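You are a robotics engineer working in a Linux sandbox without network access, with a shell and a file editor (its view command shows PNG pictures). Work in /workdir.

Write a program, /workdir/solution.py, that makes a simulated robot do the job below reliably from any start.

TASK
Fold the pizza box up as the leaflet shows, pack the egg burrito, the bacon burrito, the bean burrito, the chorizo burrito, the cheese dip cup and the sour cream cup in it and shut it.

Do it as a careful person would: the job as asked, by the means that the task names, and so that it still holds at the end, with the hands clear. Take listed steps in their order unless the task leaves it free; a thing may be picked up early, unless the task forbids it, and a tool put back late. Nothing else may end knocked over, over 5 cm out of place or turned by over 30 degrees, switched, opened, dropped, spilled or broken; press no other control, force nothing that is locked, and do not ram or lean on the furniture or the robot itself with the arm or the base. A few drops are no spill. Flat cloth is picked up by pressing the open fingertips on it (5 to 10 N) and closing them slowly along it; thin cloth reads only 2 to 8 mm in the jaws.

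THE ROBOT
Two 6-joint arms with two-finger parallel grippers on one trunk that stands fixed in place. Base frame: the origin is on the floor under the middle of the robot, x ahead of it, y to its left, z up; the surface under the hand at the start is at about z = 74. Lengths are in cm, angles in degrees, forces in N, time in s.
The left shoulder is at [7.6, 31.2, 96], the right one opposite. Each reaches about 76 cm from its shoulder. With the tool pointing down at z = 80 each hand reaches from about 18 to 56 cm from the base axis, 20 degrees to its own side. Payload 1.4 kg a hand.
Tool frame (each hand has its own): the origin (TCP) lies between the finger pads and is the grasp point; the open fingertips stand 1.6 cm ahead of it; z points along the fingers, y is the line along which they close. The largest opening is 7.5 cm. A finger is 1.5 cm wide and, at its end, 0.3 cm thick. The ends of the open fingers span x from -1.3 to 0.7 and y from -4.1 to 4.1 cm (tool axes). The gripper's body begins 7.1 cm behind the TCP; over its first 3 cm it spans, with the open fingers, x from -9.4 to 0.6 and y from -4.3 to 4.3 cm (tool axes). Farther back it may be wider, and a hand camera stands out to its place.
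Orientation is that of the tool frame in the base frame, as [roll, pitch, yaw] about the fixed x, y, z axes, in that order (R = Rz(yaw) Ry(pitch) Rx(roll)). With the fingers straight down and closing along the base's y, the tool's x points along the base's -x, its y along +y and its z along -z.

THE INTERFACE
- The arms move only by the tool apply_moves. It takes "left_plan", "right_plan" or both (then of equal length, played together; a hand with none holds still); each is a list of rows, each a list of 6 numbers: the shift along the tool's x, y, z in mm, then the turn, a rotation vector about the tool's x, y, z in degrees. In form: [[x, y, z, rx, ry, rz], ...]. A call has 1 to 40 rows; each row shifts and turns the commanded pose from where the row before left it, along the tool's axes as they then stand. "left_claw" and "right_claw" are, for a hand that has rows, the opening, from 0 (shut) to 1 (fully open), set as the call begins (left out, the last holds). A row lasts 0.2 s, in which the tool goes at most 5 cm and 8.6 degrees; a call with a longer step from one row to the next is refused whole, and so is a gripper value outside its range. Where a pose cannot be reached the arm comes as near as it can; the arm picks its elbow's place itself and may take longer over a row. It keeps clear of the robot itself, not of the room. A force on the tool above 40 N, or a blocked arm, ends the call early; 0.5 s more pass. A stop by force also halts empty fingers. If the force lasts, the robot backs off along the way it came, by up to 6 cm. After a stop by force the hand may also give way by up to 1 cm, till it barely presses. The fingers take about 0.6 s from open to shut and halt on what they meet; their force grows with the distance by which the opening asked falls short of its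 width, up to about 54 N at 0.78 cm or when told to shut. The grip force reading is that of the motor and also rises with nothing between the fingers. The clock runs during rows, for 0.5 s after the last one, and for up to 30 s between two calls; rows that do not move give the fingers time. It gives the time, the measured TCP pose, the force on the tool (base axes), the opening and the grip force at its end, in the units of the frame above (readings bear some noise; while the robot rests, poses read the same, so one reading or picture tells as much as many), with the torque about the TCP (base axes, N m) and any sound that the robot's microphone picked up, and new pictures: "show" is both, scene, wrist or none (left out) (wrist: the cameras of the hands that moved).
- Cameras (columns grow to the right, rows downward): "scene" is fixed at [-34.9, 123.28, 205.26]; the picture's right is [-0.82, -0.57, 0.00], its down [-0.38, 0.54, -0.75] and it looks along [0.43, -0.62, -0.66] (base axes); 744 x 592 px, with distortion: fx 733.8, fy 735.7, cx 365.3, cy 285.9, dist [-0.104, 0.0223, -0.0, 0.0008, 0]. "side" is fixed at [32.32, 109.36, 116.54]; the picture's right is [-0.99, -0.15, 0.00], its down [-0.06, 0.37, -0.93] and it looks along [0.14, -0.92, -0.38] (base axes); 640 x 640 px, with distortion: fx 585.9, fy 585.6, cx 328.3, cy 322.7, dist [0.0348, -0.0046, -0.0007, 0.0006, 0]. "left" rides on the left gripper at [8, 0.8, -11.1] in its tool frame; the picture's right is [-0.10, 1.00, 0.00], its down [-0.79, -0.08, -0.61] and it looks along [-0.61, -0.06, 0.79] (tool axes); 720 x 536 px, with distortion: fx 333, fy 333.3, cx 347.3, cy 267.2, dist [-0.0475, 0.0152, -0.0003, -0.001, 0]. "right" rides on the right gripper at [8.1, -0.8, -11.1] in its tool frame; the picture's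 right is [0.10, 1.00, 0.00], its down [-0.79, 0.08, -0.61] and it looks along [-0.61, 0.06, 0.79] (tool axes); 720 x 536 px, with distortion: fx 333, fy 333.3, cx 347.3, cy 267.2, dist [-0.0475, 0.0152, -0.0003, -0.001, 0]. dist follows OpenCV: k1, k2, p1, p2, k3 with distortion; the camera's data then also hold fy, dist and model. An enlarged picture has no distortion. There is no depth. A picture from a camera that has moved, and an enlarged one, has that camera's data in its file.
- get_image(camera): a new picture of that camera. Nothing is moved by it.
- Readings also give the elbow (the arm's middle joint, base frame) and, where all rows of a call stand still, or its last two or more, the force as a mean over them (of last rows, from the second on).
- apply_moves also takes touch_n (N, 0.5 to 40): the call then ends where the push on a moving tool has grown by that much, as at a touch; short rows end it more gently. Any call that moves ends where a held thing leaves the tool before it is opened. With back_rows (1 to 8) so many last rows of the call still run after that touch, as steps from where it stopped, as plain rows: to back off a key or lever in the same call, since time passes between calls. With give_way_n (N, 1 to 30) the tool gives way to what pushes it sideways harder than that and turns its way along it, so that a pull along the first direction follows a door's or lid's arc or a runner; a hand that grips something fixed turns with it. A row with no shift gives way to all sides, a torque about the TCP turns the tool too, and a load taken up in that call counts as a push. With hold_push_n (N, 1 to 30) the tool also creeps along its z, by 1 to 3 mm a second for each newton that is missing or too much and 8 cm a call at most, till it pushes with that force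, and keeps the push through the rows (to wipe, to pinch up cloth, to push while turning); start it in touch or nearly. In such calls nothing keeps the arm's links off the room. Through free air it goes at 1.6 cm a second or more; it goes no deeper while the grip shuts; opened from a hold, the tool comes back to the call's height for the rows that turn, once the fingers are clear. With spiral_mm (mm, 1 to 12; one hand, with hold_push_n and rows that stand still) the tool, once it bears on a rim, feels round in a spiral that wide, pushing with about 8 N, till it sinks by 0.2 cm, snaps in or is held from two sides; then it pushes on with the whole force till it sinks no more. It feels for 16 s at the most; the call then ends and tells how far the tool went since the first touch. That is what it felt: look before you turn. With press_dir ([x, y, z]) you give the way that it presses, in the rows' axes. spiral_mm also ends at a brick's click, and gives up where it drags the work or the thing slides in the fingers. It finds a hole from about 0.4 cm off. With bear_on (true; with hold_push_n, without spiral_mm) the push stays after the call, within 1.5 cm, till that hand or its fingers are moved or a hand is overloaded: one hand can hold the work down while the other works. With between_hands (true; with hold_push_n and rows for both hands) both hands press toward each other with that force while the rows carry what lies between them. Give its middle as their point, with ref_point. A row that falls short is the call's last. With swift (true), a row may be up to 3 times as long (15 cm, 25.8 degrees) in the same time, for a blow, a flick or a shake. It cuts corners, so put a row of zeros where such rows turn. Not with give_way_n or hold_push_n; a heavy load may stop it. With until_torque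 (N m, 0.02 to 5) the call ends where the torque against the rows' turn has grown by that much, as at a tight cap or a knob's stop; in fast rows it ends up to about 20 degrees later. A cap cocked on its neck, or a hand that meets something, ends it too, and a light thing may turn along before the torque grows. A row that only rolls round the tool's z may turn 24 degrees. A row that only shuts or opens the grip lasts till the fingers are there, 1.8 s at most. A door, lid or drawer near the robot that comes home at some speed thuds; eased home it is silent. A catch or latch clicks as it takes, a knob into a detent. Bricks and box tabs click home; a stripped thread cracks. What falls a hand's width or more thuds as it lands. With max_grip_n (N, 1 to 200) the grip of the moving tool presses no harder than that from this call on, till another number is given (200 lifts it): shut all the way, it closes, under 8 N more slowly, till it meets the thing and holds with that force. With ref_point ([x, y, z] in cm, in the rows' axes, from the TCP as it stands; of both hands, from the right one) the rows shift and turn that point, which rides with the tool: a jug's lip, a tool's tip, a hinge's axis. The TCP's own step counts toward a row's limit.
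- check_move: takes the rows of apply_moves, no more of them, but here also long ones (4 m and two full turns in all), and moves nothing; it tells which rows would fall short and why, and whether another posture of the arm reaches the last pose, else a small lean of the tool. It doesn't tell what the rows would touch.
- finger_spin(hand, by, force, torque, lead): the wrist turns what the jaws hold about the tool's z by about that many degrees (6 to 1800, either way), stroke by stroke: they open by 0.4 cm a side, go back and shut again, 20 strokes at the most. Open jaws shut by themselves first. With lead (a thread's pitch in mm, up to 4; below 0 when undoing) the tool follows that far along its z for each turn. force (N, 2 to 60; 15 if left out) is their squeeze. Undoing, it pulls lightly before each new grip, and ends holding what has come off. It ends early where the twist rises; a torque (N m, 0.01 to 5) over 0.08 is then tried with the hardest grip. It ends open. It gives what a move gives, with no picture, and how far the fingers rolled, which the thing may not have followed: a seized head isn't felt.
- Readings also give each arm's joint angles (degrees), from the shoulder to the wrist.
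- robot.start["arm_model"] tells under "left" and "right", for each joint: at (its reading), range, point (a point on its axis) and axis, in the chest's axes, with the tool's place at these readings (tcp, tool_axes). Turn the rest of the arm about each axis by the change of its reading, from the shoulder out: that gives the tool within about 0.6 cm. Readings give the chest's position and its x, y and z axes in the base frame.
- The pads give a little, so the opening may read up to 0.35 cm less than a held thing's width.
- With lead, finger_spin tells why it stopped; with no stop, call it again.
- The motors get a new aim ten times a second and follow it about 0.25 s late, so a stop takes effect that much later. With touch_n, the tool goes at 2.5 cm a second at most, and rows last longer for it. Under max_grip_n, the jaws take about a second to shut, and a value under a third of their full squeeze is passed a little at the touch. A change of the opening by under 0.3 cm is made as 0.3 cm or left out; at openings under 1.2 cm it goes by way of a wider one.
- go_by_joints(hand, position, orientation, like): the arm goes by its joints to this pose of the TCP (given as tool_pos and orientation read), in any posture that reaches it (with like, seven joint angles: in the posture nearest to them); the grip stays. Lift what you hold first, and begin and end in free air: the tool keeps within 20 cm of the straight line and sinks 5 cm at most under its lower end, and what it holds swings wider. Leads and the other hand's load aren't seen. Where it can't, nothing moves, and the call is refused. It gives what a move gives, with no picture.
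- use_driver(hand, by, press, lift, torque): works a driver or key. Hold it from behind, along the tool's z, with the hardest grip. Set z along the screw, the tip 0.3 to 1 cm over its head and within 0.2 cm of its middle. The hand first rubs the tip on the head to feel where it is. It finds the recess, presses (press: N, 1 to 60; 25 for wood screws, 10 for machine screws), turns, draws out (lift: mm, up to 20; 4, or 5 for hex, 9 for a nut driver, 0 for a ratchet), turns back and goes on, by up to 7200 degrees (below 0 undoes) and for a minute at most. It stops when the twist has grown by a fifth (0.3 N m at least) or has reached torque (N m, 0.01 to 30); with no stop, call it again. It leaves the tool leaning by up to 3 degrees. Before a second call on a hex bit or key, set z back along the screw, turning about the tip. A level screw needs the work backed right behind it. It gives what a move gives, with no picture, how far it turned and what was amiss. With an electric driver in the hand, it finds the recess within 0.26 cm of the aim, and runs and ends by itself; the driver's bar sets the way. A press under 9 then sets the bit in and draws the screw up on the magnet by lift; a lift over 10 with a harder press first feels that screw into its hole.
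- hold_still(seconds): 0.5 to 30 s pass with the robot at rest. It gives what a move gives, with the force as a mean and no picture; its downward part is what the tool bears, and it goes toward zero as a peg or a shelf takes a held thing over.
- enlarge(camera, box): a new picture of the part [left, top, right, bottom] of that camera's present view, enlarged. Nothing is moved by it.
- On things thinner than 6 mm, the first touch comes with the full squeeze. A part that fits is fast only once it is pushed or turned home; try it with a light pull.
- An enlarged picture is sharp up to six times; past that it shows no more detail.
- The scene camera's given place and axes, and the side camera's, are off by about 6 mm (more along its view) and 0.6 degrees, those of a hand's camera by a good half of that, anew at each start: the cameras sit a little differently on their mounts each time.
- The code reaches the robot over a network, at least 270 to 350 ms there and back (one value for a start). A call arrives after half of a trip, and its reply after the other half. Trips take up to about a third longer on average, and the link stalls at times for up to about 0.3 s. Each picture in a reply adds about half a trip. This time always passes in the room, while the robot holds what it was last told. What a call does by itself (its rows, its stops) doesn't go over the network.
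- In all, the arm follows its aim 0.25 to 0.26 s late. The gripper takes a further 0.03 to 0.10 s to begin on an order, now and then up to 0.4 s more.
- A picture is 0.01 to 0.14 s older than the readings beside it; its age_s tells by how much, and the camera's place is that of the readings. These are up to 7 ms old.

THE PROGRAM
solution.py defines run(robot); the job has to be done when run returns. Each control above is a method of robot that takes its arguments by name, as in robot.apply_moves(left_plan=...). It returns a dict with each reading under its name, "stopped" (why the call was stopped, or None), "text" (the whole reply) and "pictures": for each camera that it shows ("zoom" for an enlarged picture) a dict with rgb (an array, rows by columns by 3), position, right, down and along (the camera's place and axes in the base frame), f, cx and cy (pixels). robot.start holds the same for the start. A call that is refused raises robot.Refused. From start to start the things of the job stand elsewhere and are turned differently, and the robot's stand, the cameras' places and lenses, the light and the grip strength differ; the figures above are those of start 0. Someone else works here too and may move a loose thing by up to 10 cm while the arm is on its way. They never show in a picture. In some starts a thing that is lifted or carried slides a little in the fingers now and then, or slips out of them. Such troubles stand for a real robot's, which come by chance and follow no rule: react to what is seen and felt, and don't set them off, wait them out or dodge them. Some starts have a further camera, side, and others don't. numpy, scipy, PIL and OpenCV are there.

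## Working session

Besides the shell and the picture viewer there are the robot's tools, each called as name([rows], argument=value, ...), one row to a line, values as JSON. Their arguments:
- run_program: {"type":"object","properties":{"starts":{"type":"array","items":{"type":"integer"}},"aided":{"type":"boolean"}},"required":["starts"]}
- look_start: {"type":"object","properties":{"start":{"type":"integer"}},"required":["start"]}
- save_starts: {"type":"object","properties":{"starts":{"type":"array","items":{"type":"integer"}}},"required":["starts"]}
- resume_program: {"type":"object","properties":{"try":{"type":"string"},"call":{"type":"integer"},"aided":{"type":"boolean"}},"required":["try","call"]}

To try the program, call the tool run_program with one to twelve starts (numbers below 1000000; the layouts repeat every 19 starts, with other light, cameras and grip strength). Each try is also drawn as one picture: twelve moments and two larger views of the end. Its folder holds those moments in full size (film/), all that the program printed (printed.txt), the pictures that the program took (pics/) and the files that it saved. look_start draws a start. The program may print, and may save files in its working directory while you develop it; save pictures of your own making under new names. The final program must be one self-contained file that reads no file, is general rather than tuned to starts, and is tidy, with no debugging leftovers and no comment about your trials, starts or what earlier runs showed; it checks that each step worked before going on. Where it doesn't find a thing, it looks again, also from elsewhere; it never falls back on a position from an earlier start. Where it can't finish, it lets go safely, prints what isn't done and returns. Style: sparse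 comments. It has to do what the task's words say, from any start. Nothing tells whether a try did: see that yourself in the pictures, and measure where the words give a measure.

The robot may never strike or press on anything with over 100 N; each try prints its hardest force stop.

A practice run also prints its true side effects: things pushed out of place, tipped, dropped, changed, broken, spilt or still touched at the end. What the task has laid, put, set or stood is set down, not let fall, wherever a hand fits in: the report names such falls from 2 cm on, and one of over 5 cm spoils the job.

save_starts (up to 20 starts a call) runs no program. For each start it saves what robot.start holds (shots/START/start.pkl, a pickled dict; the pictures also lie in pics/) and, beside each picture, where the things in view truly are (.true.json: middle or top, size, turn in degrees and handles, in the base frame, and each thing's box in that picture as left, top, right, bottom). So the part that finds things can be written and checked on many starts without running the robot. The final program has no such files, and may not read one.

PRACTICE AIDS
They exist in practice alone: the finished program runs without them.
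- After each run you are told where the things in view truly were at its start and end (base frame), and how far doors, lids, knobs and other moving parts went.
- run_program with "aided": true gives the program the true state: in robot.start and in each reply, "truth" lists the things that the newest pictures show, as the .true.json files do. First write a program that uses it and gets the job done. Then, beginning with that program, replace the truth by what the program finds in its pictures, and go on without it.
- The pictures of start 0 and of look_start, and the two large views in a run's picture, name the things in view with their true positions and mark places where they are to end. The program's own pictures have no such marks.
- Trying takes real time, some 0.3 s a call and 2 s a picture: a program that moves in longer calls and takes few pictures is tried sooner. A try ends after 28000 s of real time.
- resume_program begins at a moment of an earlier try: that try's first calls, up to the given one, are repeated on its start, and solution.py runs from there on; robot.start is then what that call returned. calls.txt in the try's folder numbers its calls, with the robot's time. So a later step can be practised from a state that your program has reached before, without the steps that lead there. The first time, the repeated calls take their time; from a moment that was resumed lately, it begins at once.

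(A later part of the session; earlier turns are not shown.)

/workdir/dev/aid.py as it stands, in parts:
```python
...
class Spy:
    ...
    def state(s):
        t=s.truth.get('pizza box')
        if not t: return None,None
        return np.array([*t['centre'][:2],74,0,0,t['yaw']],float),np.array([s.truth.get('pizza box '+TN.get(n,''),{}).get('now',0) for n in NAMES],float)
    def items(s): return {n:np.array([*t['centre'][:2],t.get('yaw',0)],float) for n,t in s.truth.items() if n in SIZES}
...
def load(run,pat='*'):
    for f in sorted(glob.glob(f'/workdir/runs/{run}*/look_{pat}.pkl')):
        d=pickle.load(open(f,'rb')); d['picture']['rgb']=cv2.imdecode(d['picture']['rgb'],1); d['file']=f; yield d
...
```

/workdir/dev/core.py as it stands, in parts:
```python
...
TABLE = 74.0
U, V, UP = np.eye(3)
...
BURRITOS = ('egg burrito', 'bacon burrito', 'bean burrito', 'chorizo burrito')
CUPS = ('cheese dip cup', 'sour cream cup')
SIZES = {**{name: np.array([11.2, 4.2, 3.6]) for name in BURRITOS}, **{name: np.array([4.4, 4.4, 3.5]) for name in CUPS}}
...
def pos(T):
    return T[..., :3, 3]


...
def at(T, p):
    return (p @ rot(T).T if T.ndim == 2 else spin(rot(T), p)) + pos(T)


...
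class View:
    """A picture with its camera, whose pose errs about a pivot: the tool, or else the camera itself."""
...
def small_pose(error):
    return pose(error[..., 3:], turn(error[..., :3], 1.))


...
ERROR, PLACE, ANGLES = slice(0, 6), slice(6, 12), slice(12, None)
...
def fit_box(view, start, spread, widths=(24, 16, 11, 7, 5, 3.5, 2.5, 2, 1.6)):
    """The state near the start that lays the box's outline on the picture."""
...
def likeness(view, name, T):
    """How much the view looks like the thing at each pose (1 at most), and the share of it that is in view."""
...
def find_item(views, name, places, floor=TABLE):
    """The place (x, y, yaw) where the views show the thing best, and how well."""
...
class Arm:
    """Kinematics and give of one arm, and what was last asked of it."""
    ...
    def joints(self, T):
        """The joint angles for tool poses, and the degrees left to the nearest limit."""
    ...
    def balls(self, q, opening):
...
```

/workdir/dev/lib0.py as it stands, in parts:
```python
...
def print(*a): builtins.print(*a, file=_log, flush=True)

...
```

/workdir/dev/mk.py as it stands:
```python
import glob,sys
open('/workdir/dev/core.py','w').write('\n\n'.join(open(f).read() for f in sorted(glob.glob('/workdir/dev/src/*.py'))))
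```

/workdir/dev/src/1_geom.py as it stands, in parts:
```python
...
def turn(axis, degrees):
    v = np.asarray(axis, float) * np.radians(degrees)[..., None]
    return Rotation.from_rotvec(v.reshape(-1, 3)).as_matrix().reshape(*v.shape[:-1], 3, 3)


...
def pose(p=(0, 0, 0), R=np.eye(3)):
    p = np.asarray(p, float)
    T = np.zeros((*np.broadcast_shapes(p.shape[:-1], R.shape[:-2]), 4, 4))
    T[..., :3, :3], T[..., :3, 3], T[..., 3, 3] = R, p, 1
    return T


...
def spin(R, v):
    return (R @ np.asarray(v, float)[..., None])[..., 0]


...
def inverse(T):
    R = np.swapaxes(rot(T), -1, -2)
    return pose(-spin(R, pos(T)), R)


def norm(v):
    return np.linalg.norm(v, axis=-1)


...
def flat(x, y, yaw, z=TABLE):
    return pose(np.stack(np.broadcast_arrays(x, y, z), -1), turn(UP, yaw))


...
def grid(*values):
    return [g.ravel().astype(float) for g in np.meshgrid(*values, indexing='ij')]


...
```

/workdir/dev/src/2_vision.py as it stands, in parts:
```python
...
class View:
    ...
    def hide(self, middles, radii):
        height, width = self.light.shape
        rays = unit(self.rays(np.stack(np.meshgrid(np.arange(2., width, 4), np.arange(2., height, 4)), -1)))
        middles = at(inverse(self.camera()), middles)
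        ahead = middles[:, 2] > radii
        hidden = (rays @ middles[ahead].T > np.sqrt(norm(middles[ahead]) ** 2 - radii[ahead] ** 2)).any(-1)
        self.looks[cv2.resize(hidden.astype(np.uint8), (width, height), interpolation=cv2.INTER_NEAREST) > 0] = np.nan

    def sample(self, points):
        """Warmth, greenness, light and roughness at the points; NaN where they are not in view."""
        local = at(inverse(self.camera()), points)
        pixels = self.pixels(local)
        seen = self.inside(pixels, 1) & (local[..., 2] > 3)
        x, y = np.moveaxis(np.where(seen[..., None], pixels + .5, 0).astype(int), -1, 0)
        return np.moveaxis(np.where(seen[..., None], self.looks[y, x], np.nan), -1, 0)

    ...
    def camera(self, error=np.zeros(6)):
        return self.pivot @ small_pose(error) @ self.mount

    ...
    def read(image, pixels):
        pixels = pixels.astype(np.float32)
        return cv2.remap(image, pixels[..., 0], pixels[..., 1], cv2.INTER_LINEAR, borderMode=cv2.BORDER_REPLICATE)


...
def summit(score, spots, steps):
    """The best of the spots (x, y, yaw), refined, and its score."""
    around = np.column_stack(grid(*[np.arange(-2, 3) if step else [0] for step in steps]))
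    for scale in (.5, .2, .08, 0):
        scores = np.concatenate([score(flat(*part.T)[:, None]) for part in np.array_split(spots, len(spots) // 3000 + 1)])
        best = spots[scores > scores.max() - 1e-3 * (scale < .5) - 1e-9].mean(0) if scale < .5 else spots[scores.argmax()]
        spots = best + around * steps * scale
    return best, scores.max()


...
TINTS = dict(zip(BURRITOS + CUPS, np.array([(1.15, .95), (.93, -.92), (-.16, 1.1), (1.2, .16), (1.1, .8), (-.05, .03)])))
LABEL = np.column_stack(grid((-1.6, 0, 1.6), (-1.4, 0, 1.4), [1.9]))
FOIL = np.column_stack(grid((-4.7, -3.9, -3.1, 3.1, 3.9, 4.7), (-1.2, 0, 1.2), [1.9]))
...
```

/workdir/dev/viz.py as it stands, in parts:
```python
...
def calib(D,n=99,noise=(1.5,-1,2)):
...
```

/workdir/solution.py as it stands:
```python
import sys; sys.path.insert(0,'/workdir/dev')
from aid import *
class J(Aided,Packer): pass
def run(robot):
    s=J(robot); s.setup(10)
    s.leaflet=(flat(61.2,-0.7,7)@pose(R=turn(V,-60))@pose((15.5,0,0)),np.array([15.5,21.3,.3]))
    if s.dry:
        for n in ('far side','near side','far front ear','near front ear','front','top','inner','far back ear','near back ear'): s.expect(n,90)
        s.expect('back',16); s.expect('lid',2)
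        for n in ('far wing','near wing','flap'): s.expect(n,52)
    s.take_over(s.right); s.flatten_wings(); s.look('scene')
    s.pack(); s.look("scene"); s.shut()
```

```bash
cd /workdir; cat > /tmp/s.py <<'E'
from viz import *
import os,time,pickle; os.chdir('/tmp')
from aid import load
OUT={}
for r in ('060_start2','060_start4','060_start10'):
    D=list(load(r)); arms,pl=calib(D,8); tr=D[0]['truth'][0]; OUT[r]=[]
    for d in D:
        a=arms[d['camera']]; a.reading=d['reading']; v=View(d['picture'],a,(.1,0),a.balls(a.joints(a.pose)[0],d['opening']))
        x=np.zeros(27); x[PLACE]=tr; s=np.zeros(27); s[:6]=[3,3,3,3,3,2]; f=fit_box(v,x,s,(40,28,20,14,10,7,5,3.5,2.5,2,1.6))
        if f.agree<100 or f.disagree>.25*f.agree: continue
        v.pivot=v.pivot@small_pose(f.state[:6]); OUT[r].append((a.name,d['reading'],v.pivot,f.doubt[:6,:6],a.shift))
        if r!='060_start10': continue
        o=''
        for n,sp in D[0]['items'].items():
            pls=sp[:2]+np.column_stack(grid(np.arange(-5,5,.6),np.arange(-5,5,.6)))
            if likeness(v,n,flat(*sp)[None,None])[1][0]>.9:
                s_,q=find_item([v],n,pls); e=s_-sp; e[2]=(e[2]+90)%180-90; o+=f' {n[:4]} {e.round(1)} {q:.2f}'
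        if o: print(d['n'],a.name[0],f.agree,o)
pickle.dump(OUT,open('/tmp/true_tools.pkl','wb'))
E
dev/py /tmp/s.py | sed 's/  */ /g' | cut -c1-200 | awk 'NR%2==1'
```

```text
4 l 101 chee [ 0.1 -0.4 -1. ] 0.57 sour [ -0.1 -0.5 -36. ] 0.47
10 l 219 chor [ 0.7 -2.9 4.4] 0.48 chee [ 0.4 0.1 -1. ] 0.61 sour [ 0.3 0.2 -36. ] 0.65
20 l 169 chor [-5. -5. 62.] 0.00
26 l 205 egg [ -0.9 -5. -20.2] 0.25 bean [ -5. -5. -59.] 0.00 chor [ 2.2 -4.6 11.9] 0.31
34 l 152 chor [ 1.1 -2.9 0.8] 0.52
42 l 120 chor [ 0.5 -3.4 -5.5] 0.44
46 l 155 chee [-0. -0.2 -1. ] 0.57
56 l 148 egg [ -5. -5. -70.] 0.00 baco [ 2.2 2.4 -4.4] 0.18
67 r 102 bean [ 2.1 -0.7 -5. ] 0.36 sour [ -2.7 -5.6 -36. ] 0.39
71 r 336 bean [ 1.6 0.3 -2.9] 0.45
77 r 187 chee [-4.7 -0.3 -1. ] 0.04 sour [ -1.4 4.7 -36. ] 0.28
81 r 219 chee [ 0.3 0.1 -1. ] 0.71
87 r 187 chee [ 0.1 0.2 -1. ] 0.45 sour [ 1.3 -2.9 -36. ] 0.26
91 r 166 sour [ 0.2 -4.2 -36. ] 0.39
105 r 190 chee [ 0.2 0.2 -1. ] 0.46
111 r 174 chee [ 0.1 0.1 -1. ] 0.66 sour [ 0.2 0.2 -36. ] 0.61
117 r 177 chee [ 0.3 0.5 -1. ] 0.25 sour [ -5.8 -1.8 -36. ] 0.28
123 r 136 bean [ 0.5 -2. -7.3] 0.31 chee [ 0.1 -0.2 -1. ] 0.67 sour [ -0.3 -0.2 -36. ] 0.54
```

```bash
cd /workdir; python3 - <<'E'
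p='dev/src/2_vision.py'; s=open(p).read()
s=s[:s.index("LABEL = np.column_stack")]+'''LABEL = np.column_stack(grid((-1.9, -.7, .7, 1.9), (-1.1, 0, 1.1), [1.6]))
FOIL = np.column_stack(grid((-4.6, -3.7, -2.8, 2.8, 3.7, 4.6), (-1.2, 0, 1.2), [1.3]))
BESIDE = np.column_stack(grid((-4.5, -3, -1.5, 0, 1.5, 3, 4.5), (-2.7, 2.7), [0]))
RING = spin(turn(UP, np.arange(0, 360, 30)), U)


def tinted(name, warmth, green):
    along = (warmth * TINTS[name][0] + green * TINTS[name][1]) / norm(TINTS[name]) ** 2
    across = abs(warmth * TINTS[name][1] - green * TINTS[name][0]) / norm(TINTS[name]) ** 2
    return np.clip((along - .4) * 5, 0, 1) * np.clip((.4 * along - across) * 10, 0, 1)


def likeness(view, name, T):
    """How much the view looks like the thing at each pose (1 at most)."""
    if name in BURRITOS:
        eye = at(inverse(T), pos(view.camera())) - UP * 1.8
        T = T @ pose(UP * 1.8, turn(U, -np.degrees(np.arctan2(eye[..., 1], eye[..., 2]))))
        label, foil, beside = (view.sample(at(T, points)) for points in (LABEL, FOIL, BESIDE))
        parts = [tinted(name, *label[:2]), np.clip(foil[3] / .025, 0, 1) * (abs(foil[0]) < .3) * (abs(foil[1]) < .3),
                 1 - np.maximum(np.clip(beside[3] / .05, 0, 1), tinted(name, *beside[:2])) * .5]
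    else:
        top, rim, beside, far = (view.sample(at(T, RING * radius + UP * 3.5)) for radius in (1.2, 2.02, 2.6, 4.6))
        whiter = (rim[2] - beside[2]) - (rim[0] - beside[0])
        plain = (abs(top[0]) < .2) * np.clip(1 + (top[2] - rim[2]) * 4, 0, 1) * np.clip(2 - top[3] / .025, 0, 1)
        if name == CUPS[0]:
            whiter, plain = (top[0] - rim[0]) * .2 + np.minimum(whiter, .05), tinted(name, *top[:2])
        parts = [np.clip(whiter / .15, -1, 1), plain, 1 - np.clip(far[3] / .04, 0, 1)]
    counts = [np.maximum(np.isfinite(part).sum(-1), .8 * part.shape[-1]) for part in parts]
    return np.prod([np.maximum(np.nansum(part, -1) / count, 0) for part, count in zip(parts, counts)], 0)


def find_item(view, name, middle, reach):
    """The spot (x, y, yaw) within reach of the middle where the view shows the thing best, and how well."""
    x, y = grid(*[np.arange(m - r, m + r, .6) for m, r in zip(middle, np.broadcast_to(reach, 2))])
    warmth, green, light, _ = view.sample(np.column_stack([x, y, x * 0 + TABLE + 3.4]))
    likely = np.flatnonzero((abs(warmth) < .2) & (light > -.3) if name == CUPS[1] else tinted(name, warmth, green) > .3)
    if not len(likely):
        return np.array([*middle[:2], 0.]), 0.
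    spots = np.array([(x[i], y[i], yaw) for i in likely for yaw in (range(0, 180, 15) if name in BURRITOS else [0])])
    return summit(lambda T: likeness(view, name, T), spots, (.6, .6, 15 * (name in BURRITOS)))
'''
s=s.replace("scores.max() - 1e-3 * (scale < .5) - 1e-9]","scores.max() - .01 * abs(scores.max()) - 1e-9]")
open(p,'w').write(s)
E
python3 dev/mk.py; cat > /tmp/s.py <<'E'
from viz import *
import os,time,pickle; os.chdir('/tmp')
from aid import load
OUT=pickle.load(open('/tmp/true_tools.pkl','rb')); R={n:[] for n in SIZES}; t=time.time()
for r in OUT:
    for d in load(r):
        m=[o for o in OUT[r] if np.allclose(o[1],d['reading'])]
        if not m: continue
        a=Arm(d['camera']); a.shift=m[0][4]; a.reading=d['reading']; v=View(d['picture'],a); v.hide(*a.balls(a.joints(a.pose)[0],7.5)); v.pivot=m[0][2]
        for n,sp in d['items'].items():
            s_,q=find_item(v,n,(47,0),(35,70)); e=s_-sp; e[2]=(e[2]+90)%180-90
            R[n].append((q,*e,norm(pos(v.camera())-[*sp[:2],76])))
print(time.time()-t)
for n,x in R.items():
    x=np.array(x); ok=norm(x[:,1:3])<3; print(n,'true',ok.sum(),np.percentile(x[ok,0],(0,25,50,100)),'false',np.sort(x[~ok,0])[-5:]); g=x[ok&(x[:,0]>.35)]; print('    err',np.percentile(norm(g[:,1:3]),(50,90,100)),np.percentile(abs(g[:,3]),(50,90,100)),'dist',np.percentile(g[:,4],(0,50,100)))
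E
dev/py /tmp/s.py
```

```text
34.909504652023315
egg burrito true 27 [0.1 0.4 0.6 0.9] false [0.6 0.6 0.6 0.6 0.7]
    err [1. 2. 3.] [ 5.5 19.3 33.4] dist [33.4 54.6 88.7]
bacon burrito true 38 [0.1 0.4 0.5 0.7] false [0.1 0.1 0.2 0.2 0.3]
    err [1.2 2.  2.4] [ 5.1 37.  56.2] dist [27.4 53.3 87.8]
bean burrito true 48 [0.  0.4 0.5 0.8] false [0.  0.  0.4 0.4 0.4]
    err [0.8 2.  2.7] [ 2.9 19.  72.5] dist [35.  51.7 88.8]
chorizo burrito true 37 [0.1 0.5 0.6 0.8] false [0.4 0.4 0.4 0.5 0.5]
    err [1.1 1.8 2.8] [ 5.4 24.8 79.7] dist [39.9 58.4 87.7]
cheese dip cup true 74 [0.  0.2 0.4 0.8] false [0.2 0.2 0.2 0.2 0.3]
    err [0.4 0.6 0.8] [45. 85. 85.] dist [39.5 49.3 64.8]
sour cream cup true 31 [0.4 0.5 0.6 0.8] false [0.5 0.5 0.5 0.5 0.7]
    err [0.4 0.7 1. ] [ 6. 72. 72.] dist [32.4 51.5 63.3]
```

```bash
cd /workdir; for r in 049 050 057 058; do echo == $r; cat runs/${r}_*/solution.py | tail -n +3; done; grep -n "def tip" -A4 dev/lib0.py; grep -n "def go" -A32 dev/lib0.py
```

```text
== 049
def run(robot):
    FROM.append('047'); b=Bot(robot); b.pic('scene'); W,B=b.box()
    G=front_up(b,'right'); b.pic('scene'); front_over(b,'right',*G)
== 050
def run(robot):
    FROM.append('049'); b=Bot(robot); b.pic('scene'); W,B=b.box()
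    G=b.meas('left') if robot.start['t'] else (W(-10.6,5,3.3),frame(-up,y=-B[:,0]*-1)@Ry(-28))
    front_over(b,'right',G[0]*[1,1,0]+[0,0,77.3],G[1])
== 057
def run(robot):
    FROM.append('050'); b=Bot(robot); b.pic('scene'); W,B=b.box(); h='right'; g='left'; v=B[:,1]
    def look(): b.pic(h); b.angles(1)
    p,R,P,Q=seat_plan(b,h)
    b.go(right=[(*b.meas(h),3)],rc=3.5/7.5,max_grip_n=200); b.go(right=[(*b.meas(h),2)])
    b.go(right=[(p+v*.9,R,10)]); look()
    b.go(right=[(p,R,8)],rc=.75/7.5,tag='light'); look()
    b.go(right=[(p,R,3)],tag='light'); look()
    b.go(left=[(*b.meas(g),4)]); b.go(left=[(*b.meas(g),2),*rise(g,*b.meas(g),88)],lc=.5,max_grip_n=200); look()
    W,B=b.box(); p,R,P,Q=seat_plan(b,h)
    travel(b,g,*tcp(P+up*3+B[:,0]*2,Q),lc=0)
    b.go(left=[tcp(P+up*1.5,Q,(-.3,0,1.6))]); b.pic(g); b.pic('side')
    for N in (3,8,14,20):
        b.go(left=[(*bearable(g,*tcp(P,Q,(-.3,0,1.6)),-up*N,P)[:2],6)],tag='top'); look()
    b.pic(g); b.pic('side')
    b.go(right=[(p,R,6)],rc=2/7.5,tag='open'); look()
    release(b,g); look()
    p,R=b.meas(h)
    b.go(right=[(p,R,3)],rc=.6,max_grip_n=200); b.go(right=rise(h,p,R,84),tag='off'); look()
== 058
def run(robot):
    FROM.append('057'); b=Bot(robot); b.pic('scene'); W,B=b.box(); h='right'; g='left'; v=B[:,1]
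    def look(): b.pic(h); b.angles(1)
    park(b,g)
    P=W(0,-10.0,5.8)
    Q=max((frame(-up,x=v*s) for s in (1,-1)),key=lambda Q:margin(h,*tcp(P,Q)))
    travel(b,h,*tcp(P+up*2,Q,(-.3,0,1.6)),rc=0)
    for N in (5,15,22,27,31):
        pc,Rc,k=bearable(h,*tcp(P,Q,(-.3,0,1.6)),-up*N,P)
        b.go(right=[(pc,Rc,5)],tag=f'top{N*k:.0f}'); look()
    release(b,h); look()
62:def tip(side, P, R, F=(0, 0, 0), n=None, off=(0, 0, 1.6)):
63-    P = np.asarray(P, float)
64-    w = loaded(side, P - R @ np.asarray(off, float), R, np.asarray(F, float), P)
65-    return (*w, n) if n else w
66-DATA = []; FROM = []; CHECK = []
96:    def go(s, left=None, right=None, v=3.0, w=7.0, lc=None, rc=None, show=None, tag='', **kw):
97-        P = {h: s.rows(h, way, v, w) for h, way in (('left', left), ('right', right)) if way is not None}
98-        n = max(len(x) for x in P.values())
99-        for h in P:
100-            m = min((ik(h, p, R) for p, R in P[h]), key=lambda t: t[1])
101-            if m[1] < 0: raise RuntimeError(f'REACH {h} {np.round(m[0])} {m[1]:.1f} {tag}')
102-        for h in P: P[h] += [P[h][-1]] * (n - len(P[h]))
103-        for i in range(n):
104-            at = {h: P[h][i] if h in P else s.cmd[h] for h in ('left', 'right')}
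105-            g = min(gap(at['left'], at['right']), *(bar(h, *at[h]) for h in P))
106-            if g < s.least - .5: s.least = g; print(f'   gap {g:.1f} arms {gap(at["left"], at["right"]):.1f} at #{s.n + 1} {tag} row {i}', [np.round(at[h][0]) for h in P])
107-        for i in range(0, n, 40):
108-            a = dict(kw)
109-            for h in P:
110-                p, R = s.sent[h]; rows = []; q0 = ik(h, *s.cmd[h])[0]
111-                for o in P[h][i:i + 40]:
112-                    q = ik(h, *o)[0]; s.slip[h] = np.clip(s.slip[h] + np.clip((q - q0) / .3, -1, 1), -1, 1); q0 = q
113-                    p1, R1 = fk(h, q + s.slip[h] * DRAG)[:2]; NOM.append((p1, *next((n[1:] for n in NOM[::-1] if np.linalg.norm(n[0] - o[0]) < 1e-6), o)))
114-                    rows.append([*(R.T @ (p1 - p) * 10), *np.degrees(Rot.from_matrix(R.T @ R1).as_rotvec())]); p, R = p1, R1
115-                a[h + '_plan'] = [[round(float(x), 4) for x in r] for r in rows]; s.cmd[h] = o; s.sent[h] = (p, R)
116-                c = lc if h == 'left' else rc
117-                if c is not None: a[h + '_claw'] = c
118-            if show and i + 40 >= n: a['show'] = show
119-            if CHECK: builtins.print('CHECK', s.r.check_move(**{k: x for k, x in a.items() if k.endswith('plan')})['text'], file=_txt)
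120-            s.take(s.r.apply_moves(**a))
121-            if 'out of reach' in s.last['text']: raise RuntimeError('SHORT ' + tag)
122-            if 'now the measured one' in s.last['text']:
123-                for h in P: s.cmd[h] = s.sent[h] = s.meas(h); s.slip[h] *= 0
124-            if s.last['stopped']: break
125-        s.report(P, tag)
126-        return s.last
127-    def take(s, r):
128-        s.n += 1; builtins.print('#', s.n, r.get('stopped'), r['text'], file=_txt, flush=True)
```

```bash
cd /workdir; for r in 057 058; do echo == $r; ls runs/${r}_*; cat runs/${r}_*/log.txt | cut -c1-170 | tail -42; done
```

```text
== 057
calls.txt
data.pkl
film
film.png
log.txt
pics
printed.txt
solution.py
text.txt
resumed [array([-4.3,  2.3, -4. ]), array([ 1.5, -0.9,  0.1])]
seat (-1, 7.5, -6, 1, -30, 1, 12, 30, np.float64(3.2), np.float64(0.8999999999999999))
#2  r p=[ 38.8 -10.4  77.3] err=[-0.6  0.6  0. ] F=[ 0.7 -1.2  0.1] w=3.47 g=0.1
#3  r p=[ 38.7 -10.3  77.3] err=[-0.1  0.1 -0. ] F=[-0.1 -0.3 -0. ] w=3.5 g=1.4
   gap 1.8 arms 8.0 at #4  row 8 [array([ 34., -13.,  77.])]
   gap 0.9 arms 8.5 at #4  row 9 [array([ 33., -13.,  77.])]
#4  r p=[ 33.6 -11.7  77.6] err=[0.6 1.3 0.6] F=[ 0.1 -3.  -0.8] w=3.47 g=0.3
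    iw=76.0 fw=89.9 wt=73.9 rs=91.5 rfe=89.6 ls=88.5 lfe=89.6 [36.6, -1.9, 74.2] 16.0 0
#6 light r p=[ 33.8 -13.   77.5] err=[0.6 0.9 0.5] F=[-0.2 -1.4 -1.2] w=0.92 g=8.6
    iw=111.0 fw=90.3 wt=69.1 rs=91.5 rfe=89.6 ls=88.3 lfe=89.8 [36.5, -1.9, 74.2] 16.0 0
#8 light r p=[ 33.8 -13.   77.5] err=[0.5 0.9 0.5] F=[-0.1 -1.4 -1.2] w=0.92 g=9.0
    iw=111.0 fw=90.3 wt=69.1 rs=91.5 rfe=89.6 ls=88.3 lfe=89.8 [36.5, -1.9, 74.2] 16.0 0
#10  l p=[44.   8.4 77.7] err=[-0.  -0.1  0.6] F=[ 2.  -0.8 -4.4] w=0.54 g=55.1
#11  l p=[44.2  8.3 88.1] err=[ 0.2 -0.1  0.1] F=[-1.   0.6 -0.5] w=3.74 g=0.2
    iw=110.7 fw=90.1 wt=69.3 rs=88.3 rfe=89.7 ls=88.3 lfe=89.7 [36.3, -1.9, 74.2] 16.0 0
seat (-1, 7.5, -6, 1, -15, 1, 12, 30, np.float64(1.0), np.float64(0.95))
#13  l p=[46.6 -8.7 84.2] err=[-0.2 -0.1 -0.1] F=[-2.6  1.8 -2.8] w=0.0 g=37.4
#14  l p=[45.2 -9.  82.5] err=[ 0.3 -0.2 -0.1] F=[-1.9  1.4  0.3] w=0.0 g=37.2
#17 top l p=[44.9 -8.7 81.4] err=[ 0.5 -0.7  1.8] F=[-1.   0.  -3.6] w=0.0 g=37.0
    iw=109.2 fw=90.0 wt=70.9 rs=88.4 rfe=89.6 ls=88.4 lfe=89.6 [36.3, -1.9, 74.2] 16.0 0
#19 top l p=[44.9 -8.7 81.2] err=[ 1.4 -2.   4. ] F=[-0.9  0.  -8.3] w=0.0 g=37.2
    iw=109.1 fw=89.9 wt=71.0 rs=88.4 rfe=89.6 ls=88.4 lfe=89.6 [36.2, -1.9, 74.2] 16.0 0
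#21 top l p=[44.8 -8.6 81.1] err=[ 2.7 -3.7  6.6] F=[ -0.8   0.  -14. ] w=0.0 g=36.3
    iw=107.7 fw=89.9 wt=72.4 rs=88.4 rfe=89.6 ls=88.4 lfe=89.6 [36.2, -1.9, 74.1] 16.0 0
#23 top l p=[44.8 -8.5 80.9] err=[ 4.  -5.5  8.8] F=[ -0.4  -0.1 -19.2] w=0.0 g=37.2
    iw=101.1 fw=90.0 wt=79.2 rs=88.8 rfe=89.6 ls=88.8 lfe=89.6 [36.2, -1.9, 74.2] 16.0 0
#27 open r p=[ 31.3 -13.6  76.8] err=[-0.6  0.3 -0.2] F=[ 0.8 -1.1  1.2] w=2.04 g=0.1
    iw=98.6 fw=89.9 wt=80.6 rs=88.8 rfe=89.6 ls=88.8 lfe=89.6 [36.2, -1.9, 74.2] 16.0 0
   gap -0.5 arms -0.5 at #29 release row 0 [array([42., -4., 74.])]
#29 release l p=[44.6 -9.  84.1] err=[-0.2 -0.5  0.1] F=[-0.5  1.2  0.1] w=0.0 g=36.8
    iw=98.5 fw=89.6 wt=80.7 rs=88.8 rfe=89.6 ls=88.8 lfe=89.6 [36.2, -2.0, 74.2] 16.0 0
#31  r p=[ 30.8 -13.2  76.7] err=[-0.5  0.4 -0.1] F=[ 1.2 -2.2  0.6] w=4.52 g=0.0
   gap -1.1 arms -1.1 at #32 off row 1 [array([ 33., -14.,  82.])]
#32 off r p=[ 32.5 -13.2  83.8] err=[-0.5  0.4 -0.2] F=[ 0.9 -1.7  1.4] w=4.52 g=0.0
    iw=98.5 fw=89.6 wt=80.7 rs=88.8 rfe=89.6 ls=88.8 lfe=89.6 [36.2, -2.0, 74.2] 16.0 0
== 058
calls.txt
data.pkl
film
film.png
log.txt
pics
printed.txt
solution.py
text.txt
resumed [array([ 0.2,  0.5, -0.1]), array([ 0.5, -0.4,  0.2])]
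   gap -1.0 arms -1.0 at #2  row 0 [array([45., -8., 86.])]
#2  l p=[30.3 42.  94.6] err=[ 0.3 -0.  -0.5] F=[-1.4 -0.3  1. ] w=0.0 g=37.7
#3  r p=[ 38.5 -11.5  83. ] err=[-0.6  0.4 -0.4] F=[ 0.7 -0.8  0.8] w=0.0 g=31.3
#4 top5 r p=[ 38.  -11.5  81.2] err=[-0.4  0.5  1. ] F=[ 1.6 -1.2 -6. ] w=0.0 g=31.1
    lfe=89.6 wt=80.7 rfe=89.6 iw=98.5 fw=89.6 ls=88.8 rs=88.8 [36.2, -2.0, 74.2] 16.0 0
#6 top15 r p=[ 37.9 -11.5  81.1] err=[1.1 0.8 3. ] F=[  1.2  -1.3 -15.4] w=0.0 g=30.7
    lfe=89.6 wt=80.7 rfe=89.6 iw=98.4 fw=89.6 ls=88.8 rs=88.8 [36.2, -2.0, 74.2] 16.0 0
#8 top22 r p=[ 37.9 -11.6  81. ] err=[2.2 0.9 4.3] F=[  0.7  -1.3 -21.7] w=0.0 g=31.5
    lfe=89.6 wt=83.6 rfe=89.6 iw=95.6 fw=89.6 ls=88.9 rs=88.9 [36.2, -2.0, 74.2] 16.0 0
#10 top27 r p=[ 37.7 -11.7  80.7] err=[2.9 1.  5. ] F=[  0.4  -1.3 -25.7] w=0.0 g=31.3
    lfe=89.6 wt=89.3 rfe=89.6 iw=90.0 fw=89.6 ls=89.1 rs=89.1 [36.2, -2.0, 74.2] 16.0 0
#12 top31 r p=[ 37.5 -11.7  80.4] err=[3.4 1.2 5.4] F=[ -0.   -1.4 -28.2] w=0.0 g=30.7
    lfe=89.6 wt=90.9 rfe=89.6 iw=88.4 fw=89.6 ls=89.3 rs=89.3 [36.2, -2.0, 74.2] 16.0 0
#14 release r p=[ 37.3 -11.7  83.8] err=[-0.2 -0.  -0.2] F=[0.1 0.1 0.5] w=0.0 g=30.9
    lfe=89.6 wt=90.9 rfe=89.6 iw=88.4 fw=89.5 ls=89.3 rs=89.3 [36.2, -2.0, 74.2] 16.0 0
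```

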